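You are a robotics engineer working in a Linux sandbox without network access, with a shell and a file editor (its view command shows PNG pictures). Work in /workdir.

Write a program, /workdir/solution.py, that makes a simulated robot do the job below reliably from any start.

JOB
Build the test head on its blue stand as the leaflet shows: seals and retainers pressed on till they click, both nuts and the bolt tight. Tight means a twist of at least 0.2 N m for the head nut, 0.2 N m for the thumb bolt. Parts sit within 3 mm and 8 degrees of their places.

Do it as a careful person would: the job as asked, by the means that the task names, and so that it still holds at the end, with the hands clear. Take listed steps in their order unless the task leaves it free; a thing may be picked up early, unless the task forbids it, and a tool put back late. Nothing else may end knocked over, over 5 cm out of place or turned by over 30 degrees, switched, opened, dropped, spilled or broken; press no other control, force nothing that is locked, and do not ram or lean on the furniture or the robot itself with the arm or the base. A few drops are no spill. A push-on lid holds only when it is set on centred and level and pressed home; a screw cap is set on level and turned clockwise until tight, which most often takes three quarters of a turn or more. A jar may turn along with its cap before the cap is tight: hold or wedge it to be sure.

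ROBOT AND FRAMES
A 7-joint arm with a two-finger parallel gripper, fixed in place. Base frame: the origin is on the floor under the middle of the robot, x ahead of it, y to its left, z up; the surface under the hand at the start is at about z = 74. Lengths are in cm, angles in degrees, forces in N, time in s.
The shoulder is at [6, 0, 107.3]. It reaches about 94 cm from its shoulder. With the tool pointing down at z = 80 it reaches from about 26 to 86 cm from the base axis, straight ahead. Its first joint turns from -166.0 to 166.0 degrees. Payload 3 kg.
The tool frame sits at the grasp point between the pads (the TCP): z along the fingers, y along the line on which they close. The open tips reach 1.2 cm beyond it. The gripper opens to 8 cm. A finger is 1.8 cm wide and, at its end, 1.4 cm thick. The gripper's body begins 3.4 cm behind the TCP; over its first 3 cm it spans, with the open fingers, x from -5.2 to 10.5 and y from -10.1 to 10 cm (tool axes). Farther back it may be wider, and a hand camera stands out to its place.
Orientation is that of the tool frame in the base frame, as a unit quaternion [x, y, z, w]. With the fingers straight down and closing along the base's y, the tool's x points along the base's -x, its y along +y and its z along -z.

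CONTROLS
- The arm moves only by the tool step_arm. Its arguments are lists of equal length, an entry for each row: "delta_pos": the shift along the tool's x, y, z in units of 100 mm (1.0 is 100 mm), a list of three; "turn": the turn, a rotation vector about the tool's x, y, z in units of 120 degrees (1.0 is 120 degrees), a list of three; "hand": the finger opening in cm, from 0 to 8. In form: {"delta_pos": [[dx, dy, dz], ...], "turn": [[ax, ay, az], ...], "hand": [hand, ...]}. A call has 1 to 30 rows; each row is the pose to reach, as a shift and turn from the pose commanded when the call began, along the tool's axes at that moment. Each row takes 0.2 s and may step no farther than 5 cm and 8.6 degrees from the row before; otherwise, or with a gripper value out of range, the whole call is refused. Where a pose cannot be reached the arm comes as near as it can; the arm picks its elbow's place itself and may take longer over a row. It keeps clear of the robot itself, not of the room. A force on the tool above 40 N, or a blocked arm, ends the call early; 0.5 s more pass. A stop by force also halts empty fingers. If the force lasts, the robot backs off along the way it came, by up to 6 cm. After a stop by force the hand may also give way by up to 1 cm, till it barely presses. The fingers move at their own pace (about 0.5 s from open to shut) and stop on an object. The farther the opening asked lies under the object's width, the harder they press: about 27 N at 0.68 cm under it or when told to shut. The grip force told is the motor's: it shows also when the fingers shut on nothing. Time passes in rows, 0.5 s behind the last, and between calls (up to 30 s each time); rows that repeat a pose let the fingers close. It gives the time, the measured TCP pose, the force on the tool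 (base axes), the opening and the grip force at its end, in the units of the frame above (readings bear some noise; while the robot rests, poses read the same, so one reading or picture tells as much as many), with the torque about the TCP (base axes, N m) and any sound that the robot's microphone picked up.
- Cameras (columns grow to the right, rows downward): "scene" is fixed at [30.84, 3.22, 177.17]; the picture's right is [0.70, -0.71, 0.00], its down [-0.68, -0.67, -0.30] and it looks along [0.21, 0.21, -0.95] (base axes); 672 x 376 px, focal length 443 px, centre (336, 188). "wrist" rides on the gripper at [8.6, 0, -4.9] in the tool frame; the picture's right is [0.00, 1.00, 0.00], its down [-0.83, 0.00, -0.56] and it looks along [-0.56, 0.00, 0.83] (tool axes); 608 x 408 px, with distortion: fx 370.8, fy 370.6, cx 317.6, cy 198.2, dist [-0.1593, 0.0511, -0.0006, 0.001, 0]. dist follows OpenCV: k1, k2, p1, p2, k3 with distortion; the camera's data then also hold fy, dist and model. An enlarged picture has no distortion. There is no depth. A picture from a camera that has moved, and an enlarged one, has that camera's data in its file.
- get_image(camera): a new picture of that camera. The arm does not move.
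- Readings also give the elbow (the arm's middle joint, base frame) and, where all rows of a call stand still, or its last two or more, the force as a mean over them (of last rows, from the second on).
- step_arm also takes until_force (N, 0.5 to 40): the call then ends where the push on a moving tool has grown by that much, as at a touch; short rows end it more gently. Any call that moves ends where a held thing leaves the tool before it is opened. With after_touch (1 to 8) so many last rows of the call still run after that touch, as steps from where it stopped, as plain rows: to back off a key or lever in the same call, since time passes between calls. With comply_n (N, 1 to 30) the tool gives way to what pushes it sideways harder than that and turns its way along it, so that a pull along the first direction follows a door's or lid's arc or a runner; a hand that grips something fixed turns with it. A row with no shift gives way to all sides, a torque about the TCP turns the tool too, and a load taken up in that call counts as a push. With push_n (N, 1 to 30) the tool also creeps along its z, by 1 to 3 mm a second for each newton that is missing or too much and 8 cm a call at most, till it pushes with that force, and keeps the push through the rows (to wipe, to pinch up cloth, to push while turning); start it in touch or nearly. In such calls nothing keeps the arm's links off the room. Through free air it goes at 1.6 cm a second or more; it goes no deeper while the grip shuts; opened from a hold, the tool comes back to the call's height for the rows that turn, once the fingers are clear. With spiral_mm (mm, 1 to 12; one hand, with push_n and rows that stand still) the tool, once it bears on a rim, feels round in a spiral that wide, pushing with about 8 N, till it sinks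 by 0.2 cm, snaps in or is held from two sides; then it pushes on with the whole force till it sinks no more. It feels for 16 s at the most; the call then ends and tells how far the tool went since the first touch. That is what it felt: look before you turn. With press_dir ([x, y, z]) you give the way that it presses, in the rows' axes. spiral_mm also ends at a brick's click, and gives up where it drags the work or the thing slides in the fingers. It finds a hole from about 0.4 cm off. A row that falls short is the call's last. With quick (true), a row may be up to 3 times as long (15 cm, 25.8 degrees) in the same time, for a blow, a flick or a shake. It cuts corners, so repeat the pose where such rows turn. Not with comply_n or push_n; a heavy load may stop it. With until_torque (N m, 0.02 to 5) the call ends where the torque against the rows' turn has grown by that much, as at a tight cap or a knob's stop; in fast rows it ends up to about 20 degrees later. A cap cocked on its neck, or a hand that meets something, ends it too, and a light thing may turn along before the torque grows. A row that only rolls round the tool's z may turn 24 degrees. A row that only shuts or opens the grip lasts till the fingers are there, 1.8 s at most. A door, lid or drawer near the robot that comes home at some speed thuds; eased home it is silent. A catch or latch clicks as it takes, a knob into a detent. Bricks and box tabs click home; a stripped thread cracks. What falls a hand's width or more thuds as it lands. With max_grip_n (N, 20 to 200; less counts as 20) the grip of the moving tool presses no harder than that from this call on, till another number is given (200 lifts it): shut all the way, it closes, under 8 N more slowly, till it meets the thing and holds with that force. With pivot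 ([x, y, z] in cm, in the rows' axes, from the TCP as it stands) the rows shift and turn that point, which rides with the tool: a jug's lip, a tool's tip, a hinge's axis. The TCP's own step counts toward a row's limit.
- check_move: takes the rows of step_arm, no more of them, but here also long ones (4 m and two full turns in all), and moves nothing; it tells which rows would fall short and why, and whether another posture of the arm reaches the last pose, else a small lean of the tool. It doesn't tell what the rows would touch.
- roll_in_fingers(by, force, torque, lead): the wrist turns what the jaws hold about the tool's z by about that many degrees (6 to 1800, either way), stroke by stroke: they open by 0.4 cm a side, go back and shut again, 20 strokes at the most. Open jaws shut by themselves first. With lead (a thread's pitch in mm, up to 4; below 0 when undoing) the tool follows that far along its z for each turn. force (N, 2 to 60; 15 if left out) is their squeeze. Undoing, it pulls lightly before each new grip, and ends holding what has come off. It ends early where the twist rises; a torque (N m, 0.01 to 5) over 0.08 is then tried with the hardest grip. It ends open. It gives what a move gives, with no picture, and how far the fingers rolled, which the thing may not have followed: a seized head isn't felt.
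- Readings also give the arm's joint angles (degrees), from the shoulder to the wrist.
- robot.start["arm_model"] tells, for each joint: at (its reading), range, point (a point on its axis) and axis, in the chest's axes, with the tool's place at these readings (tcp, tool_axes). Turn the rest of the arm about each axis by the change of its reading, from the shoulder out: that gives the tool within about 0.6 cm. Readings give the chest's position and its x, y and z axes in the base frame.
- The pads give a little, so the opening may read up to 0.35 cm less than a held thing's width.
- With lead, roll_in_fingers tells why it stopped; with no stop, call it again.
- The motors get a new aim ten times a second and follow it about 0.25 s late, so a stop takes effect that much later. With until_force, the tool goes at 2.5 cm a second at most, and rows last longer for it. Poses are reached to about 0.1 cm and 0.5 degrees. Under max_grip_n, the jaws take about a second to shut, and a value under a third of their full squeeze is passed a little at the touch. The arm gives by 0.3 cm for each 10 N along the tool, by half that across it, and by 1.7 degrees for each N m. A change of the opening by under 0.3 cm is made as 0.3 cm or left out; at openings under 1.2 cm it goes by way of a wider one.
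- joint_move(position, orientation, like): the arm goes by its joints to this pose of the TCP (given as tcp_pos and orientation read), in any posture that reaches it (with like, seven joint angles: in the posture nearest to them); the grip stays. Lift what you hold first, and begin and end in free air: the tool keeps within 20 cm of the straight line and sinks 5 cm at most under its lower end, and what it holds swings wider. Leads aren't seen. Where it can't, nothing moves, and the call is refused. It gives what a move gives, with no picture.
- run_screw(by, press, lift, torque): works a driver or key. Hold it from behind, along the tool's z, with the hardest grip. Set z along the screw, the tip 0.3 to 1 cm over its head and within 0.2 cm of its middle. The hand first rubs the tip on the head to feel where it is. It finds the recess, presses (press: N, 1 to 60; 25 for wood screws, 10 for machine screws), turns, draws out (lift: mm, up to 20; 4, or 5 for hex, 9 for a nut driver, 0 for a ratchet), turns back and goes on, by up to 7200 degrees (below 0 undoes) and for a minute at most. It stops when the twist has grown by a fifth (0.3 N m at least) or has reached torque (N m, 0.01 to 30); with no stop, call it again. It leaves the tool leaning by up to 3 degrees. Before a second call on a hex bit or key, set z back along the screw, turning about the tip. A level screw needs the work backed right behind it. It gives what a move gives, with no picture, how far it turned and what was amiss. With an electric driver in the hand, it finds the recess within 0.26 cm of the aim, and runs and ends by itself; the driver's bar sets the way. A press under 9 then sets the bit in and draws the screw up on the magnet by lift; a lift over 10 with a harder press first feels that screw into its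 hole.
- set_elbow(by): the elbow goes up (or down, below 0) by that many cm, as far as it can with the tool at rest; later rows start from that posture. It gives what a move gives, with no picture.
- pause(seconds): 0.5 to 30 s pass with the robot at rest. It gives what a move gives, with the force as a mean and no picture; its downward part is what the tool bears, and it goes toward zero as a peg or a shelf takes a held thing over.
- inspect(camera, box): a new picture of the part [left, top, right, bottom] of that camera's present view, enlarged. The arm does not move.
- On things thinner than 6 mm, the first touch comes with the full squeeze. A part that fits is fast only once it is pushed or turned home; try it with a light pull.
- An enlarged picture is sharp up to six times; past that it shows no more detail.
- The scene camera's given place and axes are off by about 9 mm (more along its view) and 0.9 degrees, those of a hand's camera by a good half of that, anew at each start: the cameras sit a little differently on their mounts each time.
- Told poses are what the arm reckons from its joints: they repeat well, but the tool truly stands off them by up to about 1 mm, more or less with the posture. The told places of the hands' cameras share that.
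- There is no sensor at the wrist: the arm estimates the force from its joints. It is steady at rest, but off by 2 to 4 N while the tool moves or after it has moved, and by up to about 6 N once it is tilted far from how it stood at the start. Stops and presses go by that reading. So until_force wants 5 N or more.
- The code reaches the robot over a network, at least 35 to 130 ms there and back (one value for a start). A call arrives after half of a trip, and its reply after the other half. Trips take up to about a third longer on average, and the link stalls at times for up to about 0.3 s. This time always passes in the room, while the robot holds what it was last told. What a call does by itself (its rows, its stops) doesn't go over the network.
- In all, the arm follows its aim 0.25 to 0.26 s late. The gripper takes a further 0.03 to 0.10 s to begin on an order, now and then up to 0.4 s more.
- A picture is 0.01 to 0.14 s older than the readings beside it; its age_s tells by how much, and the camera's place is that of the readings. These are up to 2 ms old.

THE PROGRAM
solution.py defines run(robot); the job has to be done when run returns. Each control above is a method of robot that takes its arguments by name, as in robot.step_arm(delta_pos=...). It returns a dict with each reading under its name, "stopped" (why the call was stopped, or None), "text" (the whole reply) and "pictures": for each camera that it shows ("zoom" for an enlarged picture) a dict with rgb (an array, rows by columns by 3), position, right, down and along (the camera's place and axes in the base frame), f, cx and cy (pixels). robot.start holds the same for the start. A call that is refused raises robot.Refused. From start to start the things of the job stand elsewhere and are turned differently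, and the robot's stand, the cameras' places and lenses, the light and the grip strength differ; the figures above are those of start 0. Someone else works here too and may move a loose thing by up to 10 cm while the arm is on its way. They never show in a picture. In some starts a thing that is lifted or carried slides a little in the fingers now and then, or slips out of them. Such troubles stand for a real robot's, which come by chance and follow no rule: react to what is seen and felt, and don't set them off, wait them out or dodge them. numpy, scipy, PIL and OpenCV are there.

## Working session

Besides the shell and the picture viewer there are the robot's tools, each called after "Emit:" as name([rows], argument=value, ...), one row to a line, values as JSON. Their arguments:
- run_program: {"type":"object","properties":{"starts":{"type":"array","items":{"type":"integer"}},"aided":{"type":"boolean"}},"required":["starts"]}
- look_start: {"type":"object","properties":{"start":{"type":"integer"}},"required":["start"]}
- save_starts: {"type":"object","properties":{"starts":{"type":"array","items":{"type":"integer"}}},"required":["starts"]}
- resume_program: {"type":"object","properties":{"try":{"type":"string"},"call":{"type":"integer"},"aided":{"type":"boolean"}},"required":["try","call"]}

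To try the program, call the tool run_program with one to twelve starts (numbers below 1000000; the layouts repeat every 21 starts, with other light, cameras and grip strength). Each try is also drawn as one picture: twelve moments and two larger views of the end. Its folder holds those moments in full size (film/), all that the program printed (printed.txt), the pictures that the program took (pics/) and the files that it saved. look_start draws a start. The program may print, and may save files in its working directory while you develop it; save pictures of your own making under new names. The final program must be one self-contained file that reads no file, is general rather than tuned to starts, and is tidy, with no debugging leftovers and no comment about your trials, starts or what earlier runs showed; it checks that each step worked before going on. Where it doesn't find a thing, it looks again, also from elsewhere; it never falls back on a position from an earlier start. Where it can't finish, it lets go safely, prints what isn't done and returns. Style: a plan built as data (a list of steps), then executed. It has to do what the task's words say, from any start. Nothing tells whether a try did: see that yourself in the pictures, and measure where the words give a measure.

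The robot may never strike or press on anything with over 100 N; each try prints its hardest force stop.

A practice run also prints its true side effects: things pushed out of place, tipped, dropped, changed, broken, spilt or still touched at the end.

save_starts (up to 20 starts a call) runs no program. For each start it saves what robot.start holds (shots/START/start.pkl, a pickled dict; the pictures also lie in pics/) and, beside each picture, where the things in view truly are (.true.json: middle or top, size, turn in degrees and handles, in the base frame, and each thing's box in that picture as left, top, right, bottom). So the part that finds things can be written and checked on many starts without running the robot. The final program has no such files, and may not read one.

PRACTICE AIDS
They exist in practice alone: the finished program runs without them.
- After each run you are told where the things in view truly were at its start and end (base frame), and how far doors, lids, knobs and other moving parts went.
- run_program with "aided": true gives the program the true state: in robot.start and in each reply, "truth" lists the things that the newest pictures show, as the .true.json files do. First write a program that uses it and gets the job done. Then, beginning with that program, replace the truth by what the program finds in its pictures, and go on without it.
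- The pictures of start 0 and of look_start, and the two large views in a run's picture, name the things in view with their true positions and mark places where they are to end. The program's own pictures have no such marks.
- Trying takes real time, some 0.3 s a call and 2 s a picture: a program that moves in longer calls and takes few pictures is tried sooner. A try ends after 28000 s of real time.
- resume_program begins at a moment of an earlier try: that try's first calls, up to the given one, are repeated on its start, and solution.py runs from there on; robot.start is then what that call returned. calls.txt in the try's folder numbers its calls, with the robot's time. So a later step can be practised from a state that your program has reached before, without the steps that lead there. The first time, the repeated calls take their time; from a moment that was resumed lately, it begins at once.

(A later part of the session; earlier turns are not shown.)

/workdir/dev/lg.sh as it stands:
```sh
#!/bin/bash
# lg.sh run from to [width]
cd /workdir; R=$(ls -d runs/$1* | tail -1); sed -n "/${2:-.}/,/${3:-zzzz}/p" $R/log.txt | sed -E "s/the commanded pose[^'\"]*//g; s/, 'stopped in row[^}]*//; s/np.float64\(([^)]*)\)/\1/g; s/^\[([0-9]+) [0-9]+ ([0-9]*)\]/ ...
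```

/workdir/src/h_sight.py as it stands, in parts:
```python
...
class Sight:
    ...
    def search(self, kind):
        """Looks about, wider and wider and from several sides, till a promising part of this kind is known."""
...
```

```bash
cd /workdir && python3 dev/sheet.py 047_start90 59 60 62 67 69 72; cat src/h_parts_finding.py
```

```text
# ---------------------------------------------------------------- telling parts in pictures

GREY = np.array([-0.06, -0.18])     # the hue of grey things, from that of the bench
SHADE = np.array([0.04, 0.04])      # how much warmer a surface may look in the shade
TINTS = {'red': (-15, 25), 'orange': (25, 60), 'brass': (60, 108), 'green': (115, 175)}
SEARCHES = (('orange', 2, [CARRIERS]), ('grey', 25, [HEADS]), ('red', 1.2, [SPRINGS]), ('green', 0.4, [SEALS]),
            ('brass', 0.9, [SEATS, NUTS]), ('grey', 0.35, [RETAINERS, CAPS, EXHAUST, INTAKE, BOLTS, SEATS]))


def around(points, margin):
    return (np.reshape(points, (-1, 1, 3)) + margin * np.r_[np.eye(3), -np.eye(3)]).reshape(-1, 3)


def outlines(mask, gap):
    """The outlines of a mask's patches, with gaps of so many pixels closed."""
    closed = cv2.morphologyEx(mask.astype(np.uint8), cv2.MORPH_CLOSE, disc(gap / 2))
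    return cv2.findContours(closed, cv2.RETR_EXTERNAL, cv2.CHAIN_APPROX_NONE)[0]


def layers(scene, view, near):
    """What each pixel shows: a mask for each colour, for bench and for parts, and how light it is."""
    if 'layers' not in view.maps:
        size = view.pixel_size(near)
        hue, light = view.hues(0.04 / size), view.tone[..., 1]
        bench, board = (np.minimum(norm(hue - own, axis=2), norm(hue - own - SHADE, axis=2)) < 0.07
                        for own in scene.hues)
        plain, width = (bench | board).astype(np.float32), (int(5 / size) | 1,) * 2
        usual = (cv2.blur(light * plain, width) + 1e-3 * np.median(light)) / (cv2.blur(plain, width) + 1e-3)
        odd = (plain == 0) | (light > usual + 0.3) | (light < usual - 0.75)
        odd = cv2.morphologyEx(odd.astype(np.uint8), cv2.MORPH_OPEN, disc(0.1 / size))
        tint = hue - scene.hues[0] - GREY
        way, strong = np.degrees(np.arctan2(tint[..., 1], tint[..., 0])), norm(tint, axis=2) > 0.42
        found = {name: strong & (way > low) & (way <= high) for name, (low, high) in TINTS.items()}
        found['coloured'] = np.any(list(found.values()), axis=0)
        found['grey'] = (odd > 0) & ~grown(found['coloured'], 0.05 / size)
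        gaps = 1 - cv2.morphologyEx(odd, cv2.MORPH_CLOSE, disc(0.12 / size))
        _, labels, facts, _ = cv2.connectedComponentsWithStats(gaps, connectivity=4)
        found['part'] = (gaps == 0) | (facts[:, cv2.CC_STAT_AREA] * size ** 2 < 4)[labels]
        view.maps['layers'] = dict(found, bench=bench & (odd == 0), board=board & (odd == 0), light=light - usual)
    return view.maps['layers']


def looks(scene, view, kind, near):
    """The picture and the shape to fit; a spring's coils are painted over, which leaves a plain outline."""
    if kind is not SPRINGS:
        return view, kind.shape
    if 'painted' not in view.maps:
        springs = outlines(layers(scene, view, near)['red'], 1.1 / view.pixel_size(near))
        view.maps['painted'] = replace(view, rgb=cv2.drawContours(view.rgb.copy(), springs, -1, (200, 0, 0), -1))
    view.maps['painted'].screen = view.screen
    return view.maps['painted'], SPRING_OUTLINE


def patches(view, mask, area):
    """The thickest point, over the bench, of each patch of at least this area (cm2); the thickest first."""
    found = []
    for outline in outlines(cv2.morphologyEx(mask.astype(np.uint8), cv2.MORPH_OPEN, np.ones((2, 2))), 3):
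        if cv2.contourArea(outline) < 12:
            continue
        depth = cv2.distanceTransform(cv2.drawContours(np.zeros(mask.shape, np.uint8), [outline], -1, 1, -1),
                                      cv2.DIST_L2, 3)
        pixel = np.argwhere(depth > 0.85 * depth.max())[:, ::-1]
        pixel = pixel[norm(pixel - pixel.mean(0), axis=1).argmin()]
        point = view.on_level(pixel, BENCH + 1)
        size = view.pixel_size(point)
        if (depth > 0).sum() * size ** 2 > area and depth.max() * size > 0.27 and view.holds(pixel, 2 * depth.max()):
            found.append((depth.max(), point))
    return [point for _, point in sorted(found, key=lambda patch: -patch[0])]


def strays(scene, view):
    """Up to six points on the stand at which the picture has many edges that belong to nothing known."""
    at = scene.stand.pose[:3, 3]
    size = view.pixel_size(at)
    decks = sum((thing.shape for thing in scene.assembly() if thing.kind.decks), Shape())
    others = sum((thing.shape for thing in scene.things if not thing.kind.decks), view.hand)
    known = view.drawing(decks.at(pose(-at)), pose(at), 0.15 / size) | grown(view.silhouette(others), 0.2 / size)
    density = cv2.GaussianBlur(view.ridges * ~known, (0, 0), 0.5 / size) * grown(view.silhouette(decks), 0.5 / size)
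    found = []
    while len(found) < 6 and density.max() > 0.3 * size:
        pixel = np.unravel_index(density.argmax(), density.shape)[::-1]
        found.append(scene.meeting(view.eye, view.on_level(pixel, BENCH)))
        cv2.circle(density, tuple(map(int, pixel)), int(1.5 / size), 0, -1)
    return found


def rests(kind, lean):
    """The turns in which a part of this kind may lie at this lean."""
    count = 1 if kind.round and lean % 180 == 0 else int(np.clip(kind.size * 6, 12, 60))
    sides = (0,) if kind.round or not lean else (0, 180, 90, 270) if lean < 90 else (180,)
    return [spin(Z * yaw) @ spin(X * lean) @ spin(Z * side) for yaw in np.arange(count) * 360 / count for side in sides]


def settled(scene, view, kind, frame):
    """The poses, along the line of sight from this one, in which the part rests on what is under it."""
    skin = apply(frame, kind.shape.skin())
    skin = skin[np.argsort(skin[:, 2])[(np.linspace(0, 0.99, 250) ** 2 * len(skin)).astype(int)]]
    way = unit(skin.mean(0) - view.eye)
    moves = np.outer(np.arange(-1.4, 1.4, 0.025), way / -way[2])
    points = skin + moves[:, None]
    gaps = (points[..., 2] - scene.floor(points)).min(1)
    found = [shifted(frame, move) for move in moves[:-1][(gaps[:-1] >= 0) & (gaps[1:] < 0)]]
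    for height in np.unique(scene.floor(skin)):
        drop = skin[:, 2].min() - height
        if abs(drop) < 1 and all(abs(frame[2, 3] - drop - other[2, 3]) > 0.15 for other in found):
            found.append(shifted(frame, way / -way[2] * drop))
    return found or [frame]


def likeness(scene, view, kind, fit):
    """How well a picture bears out a fit, by edges, by the patch that it fills and by colour; 0 to 1."""
    at = fit.pose[:3, 3]
    seen, size = layers(scene, view, at), view.pixel_size(at)
    if view.maps.get('screened', (None,))[0] is not view.screen:
        view.maps['screened'] = view.screen, grown(view.silhouette(view.screen), 0.15 / size)
    whole, clear = view.silhouette(kind.shape.at(fit.pose)), ~view.maps['screened'][1]
    inside = whole & clear if (whole & clear).sum() > 0.3 * whole.sum() else whole
    if inside.sum() < 50:
        return 0.0
    beside = grown(whole, 0.45 / size) & ~whole & clear
    painted, shape = looks(scene, view, kind, at)
    explained = painted.explained(shape, fit.pose, grown(whole, 0.1 / size) & (inside | beside))
    if kind.colour in TINTS:
        glaring = kind.colour == 'brass' and np.median(seen['light'][inside]) > 0.2
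        colour = min(1, 0.45 + 2.5 * seen[kind.colour][inside].mean() + 0.4 * glaring)
    else:
        colour = min(1, 1.35 - seen['coloured'][inside].mean())
        core = Shape(slab(1.4, 1.4, -1, 1)).at(fit.pose @ pose(kind.thickest))
        thick = view.silhouette(core) if kind.shank else whole
        for zone, name in ((inside & thick, kind.colour), (inside & ~thick, kind.shank)):
            if zone.sum() > 30:
                light = np.median(seen['light'][zone])
                colour *= np.clip(0.6 - light if name == 'black' else 1.5 + light, 0.55, 1)
    alone = 1 - seen['part'][beside].sum() / (beside.sum() + 0.3 * whole.sum())
    return np.sqrt(fit.score * explained * alone) * seen['part'][inside].mean() ** 0.25 * colour


def plausibility(scene, kind, frame, level):
    """How likely a loose part is to rest like this, 0 to 1: seldom propped up, never sunk into the stand."""
    skin, propped = apply(frame, kind.shape.skin()[::5]), abs(frame[2, 2]) > 0.1
    sunk = (skin[:, 2] < scene.floor(skin) - 0.6).mean()
    return (1 if level or kind.size > 4 else 0.82 if propped else 0.96) * (1 - sunk) ** 2


def fit_resting(scene, view, kind, guesses, radius, tries=1):
    """The best fit of a part that rests near one of these poses."""
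    grain = max(0.05, radius / 14, kind.size / 40 * (len(guesses) > 1))
    painted, shape = looks(scene, view, kind, guesses[0][:3, 3])
    best, axes = Fit(guesses[0]), []
    for found in painted.seek(shape, guesses, radius, grain, level=True):
        if len(axes) == tries or any(angle(found.pose[:3, 0], axis) < min(40, 100 / kind.size) for axis in axes):
            continue
        axes.append(found.pose[:3, 0])
        level = abs(found.pose[2, 2]) > 0.9998
        hold = stiffness((1, 1, 0.03), (0.2, 0.2, 10)) if level else stiffness((1, 1, 0.05 * kind.size), 12)
        rough = painted.fit(shape, found.pose, hold, reach=max(2 * grain, 0.1 if level else 0.25))
        for start in settled(scene, view, kind, rough.pose):
            fit = painted.fit(shape, start, hold + stiffness((9, 9, 0.05), 90), reach=0.08)
            fit.score = likeness(scene, view, kind, fit) * plausibility(scene, kind, fit.pose, level)
            best = fit if fit.score > best.score else best
    return best


def identify(scene, view, kind, point):
    """The best fit of a part of this kind, in any way it may lie, whose thickest place is seen at the point."""
    radius = 0.25 + 0.5 * min(kind.size, 6) if kind.core is None else 1.3
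    pixel, best = view.project(point), Fit(pose(point))
    for floor in np.unique(scene.floor(around(point, 0.9))):
        for lean in kind.leans:
            guesses = []
            for turn in rests(kind, lean):
                height = -((kind.shape.skin() - kind.thickest) @ turn[2]).min()
                guesses.append(pose(view.on_level(pixel, floor + height) - turn @ kind.thickest, turn))
            fit = fit_resting(scene, view, kind, guesses, radius, 4 if lean == 90 and kind.size < 3 else 2)
            best = fit if fit.score > best.score else best
    return best
```

View /tmp/sheet.png

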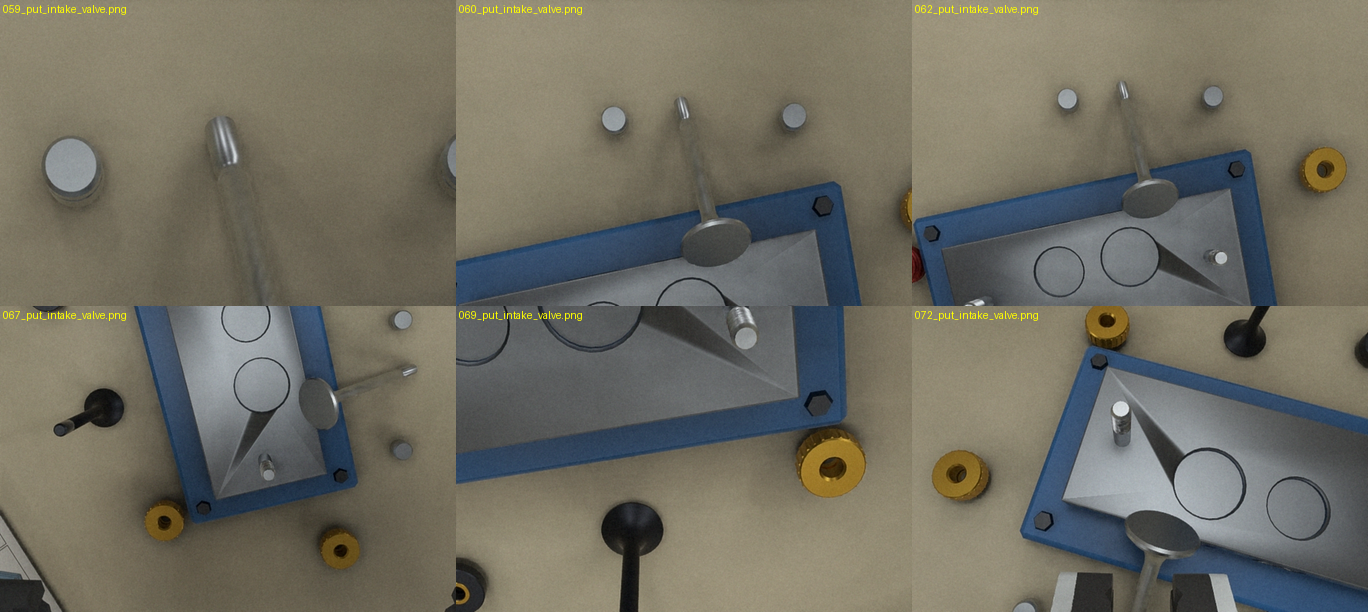

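```bash
cd /workdir && dev/lg.sh 047_start92 "===== secure" "===== put intake valve 0" 150| head -14; dev/lg.sh 047_start92 "===== put thumb bolt 0" "===== tighten" 150 | grep -v "tell \[" | head -60; grep -c "tell \[" runs/047_start92/log.txt
```

```text
65 046 ===== secure 0
68 048 measure thumb bolt .48 [-.04 .04 -.02] lean 84 
70 050 tell [66.84 42.44] retainer .31/94 cap .20/180 valve .15/107 valve .28/99 seat .14/0
72 052 tell [80.64 41.48] retainer .28/98 cap .39/86 valve .20/99 valve .33/99 bolt .18/81 seat .15/83
72 052 secure 84.07594941497264 [. . . . . . . . . . . .]
73 052 SAVED s02 call 73
73 052 ===== put intake valve 0
554 179 ===== put thumb bolt 0
557 181 measure thumb bolt .40 [.02 -.18 .41] lean 84 
559 182 measure thumb bolt .53 [.06 .19 -.41] lean 84 
561 183 measure thumb bolt .54 [-.19 -.03 -.01] lean 83 
563 184 measure thumb bolt .54 [.16 .06 .01] lean 84 
565 185 measure thumb bolt .53 [-.14 -.06 -.01] lean 83 
565 185 blocker None
568 186 board .52 .71 [-.1 -.08 -.16]
569 187 measure thumb bolt .43 [.12 .02 .01] lean 84 
572 189 measure thumb bolt .49 [-.11 -.06 -.] lean 83 
574 190 measure thumb bolt .53 [.16 .08 .01] lean 84 
576 191 measure thumb bolt .56 [-.16 -.05 .01] lean 83 
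578 192 measure thumb bolt .50 [.19 .05 -.01] lean 84 
578 192 blocker None
582 193 board .53 .78 [-.05 .08 -.08]
583 194 measure thumb bolt .45 [-.12 -.06 .] lean 84 
588 196 measure thumb bolt .55 [-.09 . -.] lean 83 
590 197 measure thumb bolt .53 [.2 .05 -.] lean 84 
592 198 measure thumb bolt .52 [-.18 -.04 -.] lean 83 
594 199 measure thumb bolt .53 [.16 .05 -.] lean 84 
594 199 blocker None
597 201 measure thumb bolt .48 [-.07 -.04 .03] lean 84 
599 202 measure thumb bolt .56 [-.11 -.02 -.01] lean 83 
601 203 measure thumb bolt .52 [.2 .04 -.03] lean 84 
603 204 measure thumb bolt .51 [-.15 -.07 .] lean 83 
605 205 measure thumb bolt .52 [.13 .07 .03] lean 84 
605 205 blocker None
631 218 measure thumb bolt .41 [-.01 .1 -.01] lean 84 
633 219 measure thumb bolt .55 [-.18 .14 -.] lean 83 
635 220 measure thumb bolt .53 [.21 .05 -.] lean 84 
637 221 measure thumb bolt .56 [-.18 -.04 -.01] lean 83 
639 222 measure thumb bolt .52 [.18 .05 .02] lean 84 
639 222 blocker None
642 223 board .61 .71 [.05 -.1 -.19]
643 224 measure thumb bolt .42 [-.07 -.03 -.02] lean 84 
647 227 measure thumb bolt .55 [-.08 -.01 .02] lean 84 
649 228 measure thumb bolt .51 [.14 .02 -.01] lean 84 
651 229 measure thumb bolt .53 [-.14 -.04 -.01] lean 83 
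653 230 measure thumb bolt .50 [.16 .05 -.01] lean 84 
653 230 blocker None
657 232 measure thumb bolt .39 [-.06 -.23 .5] lean 85 
659 233 measure thumb bolt .53 [.06 .24 -.47] lean 84 
661 234 measure thumb bolt .53 [-.18 -.06 -.] lean 83 
663 235 measure thumb bolt .52 [.19 .04 -.02] lean 84 
665 236 measure thumb bolt .55 [-.2 -.03 .] lean 83 
665 236 blocker None
669 237 board .67 .76 [.03 . -.08]
670 238 measure thumb bolt .45 [.13 .02 -.] lean 84 
674 239 measure thumb bolt .54 [-.12 -.04 .] lean 83 
676 240 measure thumb bolt .52 [.18 .07 .01] lean 84 
678 241 measure thumb bolt .53 [-.18 -.03 -.01] lean 83 
680 242 measure thumb bolt .52 [.19 .04 -.01] lean 84 
680 242 blocker None
707 256 measure thumb bolt .41 [-.02 .12 -.06] lean 84 
709 257 measure thumb bolt .55 [-.14 .14 -.02] lean 83 
711 258 measure thumb bolt .53 [.2 .03 -.01] lean 84 
713 259 measure thumb bolt .56 [-.19 -.01 .02] lean 83 
715 260 measure thumb bolt .53 [.17 . -.02] lean 84 
715 260 blocker None
718 261 board .60 .72 [.04 -.11 -.21]
53
```

```bash
cd /workdir && grep -n -B4 -A4 "40 N\|force on the tool" runs/047_start89/log.txt | cut -c1-220 | head -24; dev/lg.sh 047_start97 "===== put exhaust spring seat 0" "SAVED" 150 | head -40;  dev/lg.sh 047_start99 "===== put intake spring retainer 0" "SAVED" 150 | head -30
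```

```text
269-[483 1096 155] SAVED s23 call 483
270-[483 1096 155] ===== put exhaust lash cap 0
271-[486 1100 157] measure lash cap 0.67 [ 0.07  0.02 -0.  ] lean 0 | err [ 0.1  -0.1   0.02] t0
272-[489 1112 158] measure lash cap 0.77 [-0.06 -0.03  0.01] lean 0 | err [ 0.04 -0.13  0.04] t0
273:[491 1118 158]    >> step_arm {'stopped': 'row 6: the force on the tool passed its limit at 40 N (the readings are from after the stop)'} []
274-[491 1118 158] at grasp [-0.04  0.    0.05] [-2.8  0.9  0.1] tilt 36 36
275-[492 1119 158] gripped lash cap 1.14 [-2.5  0.4 -0.2]
276-[498 1137 158] set down lash cap [41.99 48.99 74.51] lean 0 [-2.1 -0.9  3.9]
277-[504 1144 160] measure lash cap 0.71 [ 0.03 -0.02  0.  ] lean 0 | err [ 0.13 -0.03  0.01] t0
310 126 ===== put exhaust spring seat 0
312 127 board .48 .81 [-.02 -.05 -.21]
313 128 measure spring seat .84 [.04 .01 .] lean 0 | err [.01 .06 .04] t0
315 129 measure spring seat .75 [-. .02 -.] lean 0 | err [.01 .09 .04] t0
317 129 at grasp [.01 .04 -.03] [1.4 .8 -.6] tilt 0 None
318 129 gripped spring seat 2.55 [1.3 .9 -.6]
321 130 held spring seat .67 .67 .67 slid .03 [.01 .01 .02] [-.11 .23 .] | err [.1 .1 -.06] t0
321 130 drift .64 [.04 . -.04]
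323 130 down [-.02 -.02 .66] [.1 .5 .8]
326 131 drift .59 [.09 -.01 -.05]
326 131 on axis spring seat .39 .44 [.02 -. .32] lean 4.2 | err [.1 .06 -.22] t15
328 132 drift .60 [.06 .02 -.04]
328 132 on axis spring seat .41 .45 [-.01 .02 .29] lean 3.6 | err [.06 .12 -.24] t15
330 133 drift .60 [.05 -.04 -.03]
330 133 on axis spring seat .72 .66 [.05 -.06 .46] lean 13.0 | err [.08 -.01 -.07] t15
330 133 TROUBLE the spring seat does not sit in its place
332 133 ===== put exhaust spring seat 1
334 134 drift .63 [.05 -.02 -.05]
334 134 on axis spring seat .23 .19 [.02 -.14 -.13] lean .6 | err [-.06 -.06 -.66] t15
336 135 drift .55 [.04 .01 -.]
336 135 on axis spring seat .33 .25 [-.07 -.02 .29] lean 6.4 | err [-.02 .11 -.2] t15
339 136 drift .56 [-.01 -.03 -.02]
339 136 on axis spring seat .49 .22 [.04 -.14 .08] lean 4.2 | err [-.1 -.05 -.43] t15
342 137 board .46 .80 [-.09 -.01 -.11]
343 138 measure spring seat .59 [.04 .08 -.08] lean 15 | err [.09 .11 -.12] t15
345 139 measure spring seat .47 [-.06 -.05 .04] lean 14 | err [.03 .07 -.08] t15
347 139 at grasp [-. .02 .06] [3.4 2.9 -.7] tilt 30 0
348 139 gripped spring seat 2.52 [3.3 2.9 -.8]
353 139 set down spring seat [24. 55.92 74.61] lean 16 [.7 1.3 -1.1]
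359 141 measure spring seat .81 [. -.12 .02] lean 0 | err [.04 .08 .05] t0
361 142 measure spring seat .69 [-.01 -. -.02] lean 0 | err [.03 .08 .04] t0
363 142 at grasp [.05 -. -.06] [1.1 -.6 3.2] tilt 0 None
364 142 gripped spring seat 2.55 [1.2 . 1.6]
367 143 held spring seat .67 .67 .67 slid .03 [.02 .01 .03] [-.07 .47 .] | err [. .1 -.05] t0
367 143 drift .64 [.05 .01 -.04]
369 143 down [.03 -.04 .57] [1.4 1.4 -.5]
372 144 drift .60 [.07 .02 -.06]
372 144 on axis spring seat .78 .69 [.02 .04 .08] lean .6 | err [.08 .11 .02] t0
373 144 SAVED s12 call 373
411 134 ===== put intake spring retainer 0
413 135 board .47 .82 [.01 . -.2]
414 136 measure spring retainer .65 [. -.02 .] lean 0 | err [.08 -.06 .02] t0
416 137 measure spring retainer .61 [-.02 .02 -.01] lean 0 | err [.05 -.04 .01] t0
418 137 at grasp [-.06 .02 -.06] [.7 -1.1 .1] tilt 0 None
419 137 gripped spring retainer .0 [.6 -1.2 .3]
419 137 missed spring retainer [74.85 10.26 75.31]
420 137 TROUBLE the fingers did not close on the spring retainer as meant
422 137 ===== put intake spring retainer 1
425 139 measure spring retainer .48 [-.03 .01 -.02] lean 52 | err [.08 -.06 .04] t52
427 141 tell [79.78 14.54] cap .34/88 bolt .28/180
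429 142 measure spring retainer .51 [.01 .01 -.04] lean 52 | err [.1 -.05 -.] t52
431 142 at grasp [.03 . .05] [.9 -.2 .7] tilt 6 -30
432 142 gripped spring retainer 2.38 [1.3 .5 -.2]
438 142 set down spring retainer [33.03 52.95 74.72] lean 16 [-.9 -1.9 -1.7]
444 144 measure spring retainer .77 [.14 -.16 .] lean 0 | err [.04 -.03 .01] t0
446 145 measure spring retainer .65 [.02 .01 -.] lean 0 | err [.05 -.02 .] t0
448 145 at grasp [.02 .02 -.03] [.1 -1.5 -.8] tilt 0 None
449 145 gripped spring retainer 2.34 [-.1 -1.5 -.9]
452 146 held spring retainer .70 .71 .70 slid .05 [-.04 -.01 -.03] [.75 -.47 .01] | err [.13 .03 .02] t1
452 146 drift .60 [.03 .04 -.02]
454 146 down [-.01 .03 .12] [.4 . 1.9]
457 147 drift .60 [. .05 -.03]
457 147 on axis spring retainer .79 .63 [.02 -. .11] lean .3 | err [.05 -.01 -.06] t0
458 147 SAVED s19 call 458
```

```bash
cd /workdir && python3 - <<'EOF'
import glob,re,collections
C=collections.Counter(); n=0
for f in sorted(glob.glob('runs/0[34]*/log.txt')):
    L=open(f).read().split('\n'); step=''; out=[]
    if not any('SAVED s01' in l for l in L): continue
    n+=1
    for i,l in enumerate(L):
        if '=====' in l: step=l.split('=====')[1].strip()
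        if 'TROUBLE it slipped' in l:
            m=re.search(r'row (\d+)',L[i-1]); g=[k for k in range(i,0,-1) if 'gripped' in L[k]][0]
            dc=int(l[1:].split()[0])-int(L[g][1:].split()[0])
            kind=re.search(r'gripped ([a-z ]+)',L[g]).group(1).split()[-1]
            out.append('%s c+%d r%s'%(kind,dc,m and m.group(1))); C[kind]+=1
    if out: print(f.split('/')[1],'; '.join(out))
print(n,C)
EOF
```

```text
031_start9 seal c+2 r5; seal c+1 r4
035_start11 bolt c+1 r4
035_start9 carrier c+2 r8; carrier c+3 r2
039_start21 head c+1 r4
039_start9 retainer c+2 r9
040_start43 valve c+2 r6
040_start50 valve c+2 r1; head c+1 r6
040_start52 nut c+2 r3
040_start61 bolt c+1 r4
041_start64 nut c+2 rNone; seal c+2 rNone
041_start66 valve c+2 r11
041_start71 valve c+2 r4; valve c+2 rNone; nut c+2 r8; seat c+2 rNone
041_start76 valve c+2 r4; valve c+2 r3; nut c+2 rNone; seat c+2 r7; retainer c+2 r17
041_start80 valve c+2 rNone
041_start81 valve c+2 rNone; nut c+2 rNone; seat c+2 rNone
045_start65 nut c+2 r11
045_start67 head c+1 rNone; spring c+2 r4; cap c+2 r21
045_start68 spring c+2 r11; spring c+2 r6; carrier c+2 r4
045_start70 spring c+1 r4; cap c+2 r8; carrier c+2 r18
045_start82 spring c+2 r14
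045_start85 nut c+2 r5; nut c+2 r11; retainer c+2 r8
045_start87 valve c+1 r4; nut c+2 r1
047_start90 valve c+2 r14
047_start92 valve c+1 r8; spring c+2 r8
59 Counter({'valve': 12, 'nut': 9, 'spring': 6, 'carrier': 4, 'seal': 3, 'head': 3, 'retainer': 3, 'seat': 3, 'bolt': 2, 'cap': 2})
```

```bash
cd /workdir && cat src/d_view.py; cat dev/data.py | head -60
```

```text
# ---------------------------------------------------------------- fitting shapes to pictures

def nudged(frame, step):
    """The pose shifted by step[:3] and turned about its own origin by step[3:] (radians)."""
    return pose(frame[:3, 3] + step[:3], spin(np.degrees(step[3:])) @ frame[:3, :3])


def offset(frame, base):
    """The step that nudges base onto frame."""
    return np.r_[frame[:3, 3] - base[:3, 3], np.radians(rotvec(frame[:3, :3] @ base[:3, :3].T))]


def stiffness(shift, turn, axes=np.eye(3)):
    """Weight of a pose known to within shift (cm) and turn (degrees) along the given axes."""
    sigma = np.r_[np.broadcast_to(shift, 3), np.radians(np.broadcast_to(turn, 3))]
    both = np.kron(np.eye(2), axes)
    return both @ np.diag(sigma ** -2.0) @ both.T


def loosened(weight, shift, turn):
    """The weight of a fit, allowing for an error of the camera's own pose."""
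    return inv(inv(weight + stiffness(5, 10)) + inv(stiffness(shift, turn)))


def disc(radius):
    return cv2.getStructuringElement(cv2.MORPH_ELLIPSE, (2 * int(np.clip(round(radius), 1, 40)) + 1,) * 2)


def grown(mask, radius):
    return cv2.dilate(mask.astype(np.uint8), disc(radius)) > 0


@dataclass
class Fit:
    pose: np.ndarray
    score: float = 0.0      # how much of the shape's edges the picture shows, 0 to 1
    weight: np.ndarray = field(default_factory=lambda: np.zeros((6, 6)))


@dataclass(eq=False)
class View:
    """A picture without distortion, and the pose of the camera that took it."""
    rgb: np.ndarray
    f: float
    centre: np.ndarray
    frame: np.ndarray
    tool: np.ndarray = None
    hand: Shape = field(default_factory=Shape)
    screen: Shape = field(default_factory=Shape)    # what may stand between the camera and the thing looked for

    def __post_init__(self):
        self.size, self.maps = np.array(self.rgb.shape[1::-1]), {}

    @property
    def eye(self):
        return self.frame[:3, 3]

    @cached_property
    def tone(self):
        return cv2.GaussianBlur(np.log(self.rgb.astype(np.float32) + 20), (0, 0), 0.9)

    def hues(self, blur):
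        """Two numbers for the colour of each pixel, whatever its brightness."""
        return -np.diff(np.log(cv2.GaussianBlur(self.rgb.astype(np.float32), (0, 0), max(1.0, blur)) + 4), axis=2)

    def coarse(self, point, size=0.019):
        """The picture shrunk, if need be, so that a pixel spans this size (cm) at the point."""
        share = self.pixel_size(point) / size
        if share > 0.9:
            return self
        rgb = cv2.resize(self.rgb, None, fx=share, fy=share, interpolation=cv2.INTER_AREA)
        return replace(self, rgb=rgb, f=self.f * share, centre=(self.centre + 0.5) * share - 0.5)

    def project(self, points):
        seen = apply(inv(self.frame), points)
        return self.centre + self.f * seen[..., :2] / np.maximum(seen[..., 2:], 0.5)

    def holds(self, pixels, border=2):
        return ((pixels > border) & (pixels < self.size - 1 - border)).all(-1)

    def pixel_size(self, point):
        return max(1.0, (point - self.eye) @ self.frame[:3, 2]) / self.f

    def on_level(self, pixels, height):
        """Where the rays through these pixels meet a level plane."""
        flat = (np.asarray(pixels) - self.centre) / self.f
        rays = np.concatenate([flat, np.ones_like(flat[..., :1])], -1) @ self.frame[:3, :3].T
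        return self.eye + rays * (height - self.eye[2]) / np.minimum(rays[..., 2:], -1e-3)

    def ground(self, height):
        """Where the ray through each pixel meets a level plane."""
        return self.on_level(np.stack(np.indices(self.size[::-1])[::-1], -1), height)

    def silhouette(self, shape):
        mask = np.zeros(self.size[::-1], np.uint8)
        for piece in shape.pieces():
            if ((piece - self.eye) @ self.frame[:3, 2]).max() > 0.5:
                corners = (self.project(piece) * 8).round().clip(-1e5, 1e5).astype(np.int32)
                cv2.fillConvexPoly(mask, cv2.convexHull(corners), 1, shift=3)
        return mask > 0

    def outline(self, shape, frame, spacing):
        """The shape's visible edge points, with their pixels and their normals in the picture."""
        shape = shape.at(frame)
        points, tangents = shape.edges(self.eye, spacing * self.pixel_size(frame[:3, 3]))
        pixels = self.project(points)
        along = self.project(points + 0.01 * tangents) - pixels
        keep = self.holds(pixels) & (norm(along, axis=1) > 0.002 / self.pixel_size(frame[:3, 3]))
        keep[keep] = ~(shape + self.screen).hides(points[keep], self.eye)
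        return points[keep], pixels[keep], unit(along[keep]) @ [[0, 1], [-1, 0]]

    def crossings(self, pixels, normals, reach):
        """The strongest edges across each point: their distances in pixels, their weights 0 to 1."""
        steps = np.arange(-reach - 2, reach + 3)
        line = pixels[:, None] + normals[:, None] * steps[:, None]
        sideways = (normals @ [[0, 1], [-1, 0]])[:, None]
        tones = sum(cv2.remap(self.tone, (line + s * sideways).astype(np.float32), None, cv2.INTER_LINEAR,
                              borderMode=cv2.BORDER_REPLICATE) for s in (-1.5, 0, 1.5)) / 3
        slope = norm(tones[:, 2:] - tones[:, :-2], axis=2) / 2
        left, middle, right = slope[:, :-2], slope[:, 1:-1], slope[:, 2:]
        strength = np.where((middle >= left) & (middle > right), middle, 0)
        where = steps[2:-2] + 0.5 * (right - left) / np.maximum(2 * middle - left - right, 1e-6)
        best = np.argsort(-strength, axis=1)[:, :6]
        strength = np.take_along_axis(strength, best, 1)
        return np.take_along_axis(where, best, 1), strength ** 2 / (strength ** 2 + 0.025 ** 2)

    def slopes(self, points, pixels, normals, origin):
        """How far each edge point moves along its normal, for each way of nudging the pose."""
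        depth = (points - self.eye) @ self.frame[:3, 2]
        across = np.c_[normals * self.f, -((pixels - self.centre) * normals).sum(1)] / depth[:, None]
        across = across @ self.frame[:3, :3].T
        return np.c_[across, np.cross(points - origin, across)]

    def edge_maps(self, cell):
        """For eight directions, how clearly an edge runs through each cell of so many pixels."""
        if cell not in self.maps:
            gx, gy = (cv2.Sobel(self.tone, -1, dx, 1 - dx, scale=1 / 8) for dx in (1, 0))
            xx, xy, yy = (cv2.blur((a * b).sum(2), (3, 3)) for a, b in ((gx, gx), (gx, gy), (gy, gy)))
            maps = []
            for turn in np.arange(8) * np.pi / 8:
                cos, sin = float(np.cos(turn)), float(np.sin(turn))
                share = ((cos * cos * xx + 2 * cos * sin * xy + sin * sin * yy) / (xx + yy + 0.013 ** 2)) ** 2
                pooled = cv2.dilate(share, np.ones((cell | 1, cell | 1)))[::cell, ::cell]
                maps.append(cv2.GaussianBlur(pooled, (0, 0), 0.6))
            self.maps[cell] = np.array(maps)
        return self.maps[cell]

    def seek(self, shape, guesses, radius, grain, level=False):
        """Slides each guess over the picture, by up to radius (cm), to where its edges match best."""
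        size = self.pixel_size(guesses[0][:3, 3])
        cell = max(1, round(grain / size))
        span = int(radius / size / cell) + 1
        maps = np.pad(self.edge_maps(cell), ((0, 0), (span, span + 1), (span, span + 1)))
        windows = np.lib.stride_tricks.sliding_window_view(maps, (2 * span + 1,) * 2, (1, 2))
        found = []
        for guess in guesses:
            points, pixels, normals = self.outline(shape, guess, max(4, 2 * cell))
            if len(points) < 8:
                continue
            column, row = np.round(pixels / cell).astype(int).T
            way = np.round(np.arctan2(normals[:, 1], normals[:, 0]) * 8 / np.pi).astype(int) % 8
            scores = windows[way, row, column].mean(0)
            slide = (np.array(np.unravel_index(scores.argmax(), scores.shape))[::-1] - span) * cell
            middle = points.mean(0)
            if level:
                move = self.on_level(self.project(middle) + slide, middle[2]) - middle
            else:
                move = self.frame[:3, :2] @ slide * self.pixel_size(middle)
            found.append(Fit(shifted(guess, move), float(scores.max())))
        return sorted(found, key=lambda fit: -fit.score)

    def fit(self, shape, start, hold, prior=None, reach=0.15):
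        """Draws the shape onto the picture's edges from up to reach (cm) away; hold ties it to prior."""
        prior = start if prior is None else prior
        result = Fit(start)
        first = np.clip(reach / self.pixel_size(start[:3, 3]), 3, 40)
        for span in (first, max(3, first / 2.5), 3):
            points, pixels, normals = self.outline(shape, result.pose, 4)
            if len(points) < 12:
                return Fit(result.pose)
            where, weights = self.crossings(pixels, normals, int(span) + 1)
            slopes = self.slopes(points, pixels, normals, result.pose[:3, 3])
            away, step = offset(result.pose, prior), np.zeros(6)
            trust = min(1.0, 60 / len(points))
            for blur in np.geomspace(span / 2, max(0.9, span / 6), 8):
                shares = weights * np.exp(-0.5 * ((where - (slopes @ step)[:, None]) / blur) ** 2)
                support = shares.max(1)
                shares /= shares.sum(1, keepdims=True) + 0.15
                weight = (slopes.T * shares.sum(1)) @ slopes * trust
                step = np.linalg.solve(weight + hold, slopes.T @ (shares * where).sum(1) * trust - hold @ away)
            result = Fit(nudged(result.pose, step), support.mean(), weight)
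        return result

    @cached_property
    def ridges(self):
        """The picture's edges as thin lines, each pixel with its strength from 0 to 1."""
        gx, gy = (cv2.Sobel(self.tone, -1, dx, 1 - dx, scale=1 / 8) for dx in (1, 0))
        thin = cv2.Canny((gx * 2000).astype(np.int16), (gy * 2000).astype(np.int16), 20, 30, L2gradient=True)
        square = (gx ** 2 + gy ** 2).sum(2)
        return (thin > 0) * square / (square + 0.04 ** 2)

    def drawing(self, shape, frame, width=2):
        """The pixels that lie within width of the shape's visible edges."""
        drawn = np.zeros(self.size[::-1], bool)
        column, row = self.outline(shape, frame, 2)[1].round().astype(int).T
        drawn[row, column] = True
        return grown(drawn, width)

    def explained(self, shape, frame, inside):
        """The share of the picture's edges within a mask that are edges of the shape."""
        ridges = self.ridges * inside
        return ridges[self.drawing(shape, frame)].sum() / (ridges.sum() + 1)
exec(open('/workdir/dev/off.py').read()); exec(open('/workdir/dev/devlib.py').read())
from multiprocessing import Pool
cv2.setNumThreads(1)
def trace(*a): pass
TN={k.replace('_',' '):v for k,v in NAMES.items()}
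RUNS=sorted(glob.glob('/workdir/runs/029_*')+glob.glob('/workdir/runs/030_*'))
TC=pickle.load(open('/workdir/dev/trueC.pk','rb'))
def parts_of(run):
    ps=json.load(open(run+'/parts.json')); ps.sort(key=lambda t: heading(t['centre'])); return ps
def scene_of(st):
    class J: pass
    j=J(); j.scene=Scene(); j.sight=J(); j.sight.eye=J(); j.arm=J(); restore(j,st); return j.scene
HUES={}
def hues_of(run):
    if run not in HUES:
        st=load(sorted(glob.glob(run+'/*_wide.png'))[0])['state']; sc=scene_of(st); fs=sorted(glob.glob(run+'/*_setup.png'))
        wide=[f for f in fs if (lambda d:d['box'][2]-d['box'][0]>600)(load(f))]
        i=[k for k,f in enumerate(fs) if f not in wide][0]
        v=mkview(load(fs[i-1]),st['C']); h=v.hues(1); near=(norm(v.ground(BENCH)-sc.stand.pose[:3,3],axis=2)<20)&(h.sum(2)>0)
        a=np.median(h[near],0)
        v=mkview(load(fs[-1]),st['C']); b=np.median(v.hues(1)[v.silhouette(sc.board.shape)],0)
        HUES[run]=[a,b]
    return HUES[run]
def opened(f):
    d=load(f); st=d['state']; sc=scene_of(st)
    if 'hues' not in st: sc.hues=hues_of(os.path.dirname(f))
    return mkview(d,st['C']), sc, d
def centre_crop(v,c,r,size=150):
    p=v.project(np.array(c)); s=r/v.pixel_size(np.array(c)); k=size/2/s
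    return cv2.warpAffine(cv2.GaussianBlur(v.rgb,(0,0),max(.1,.35/k)),np.array([[k,0,size/2-k*p[0]],[0,k,size/2-k*p[1]]]),(size,size))
```

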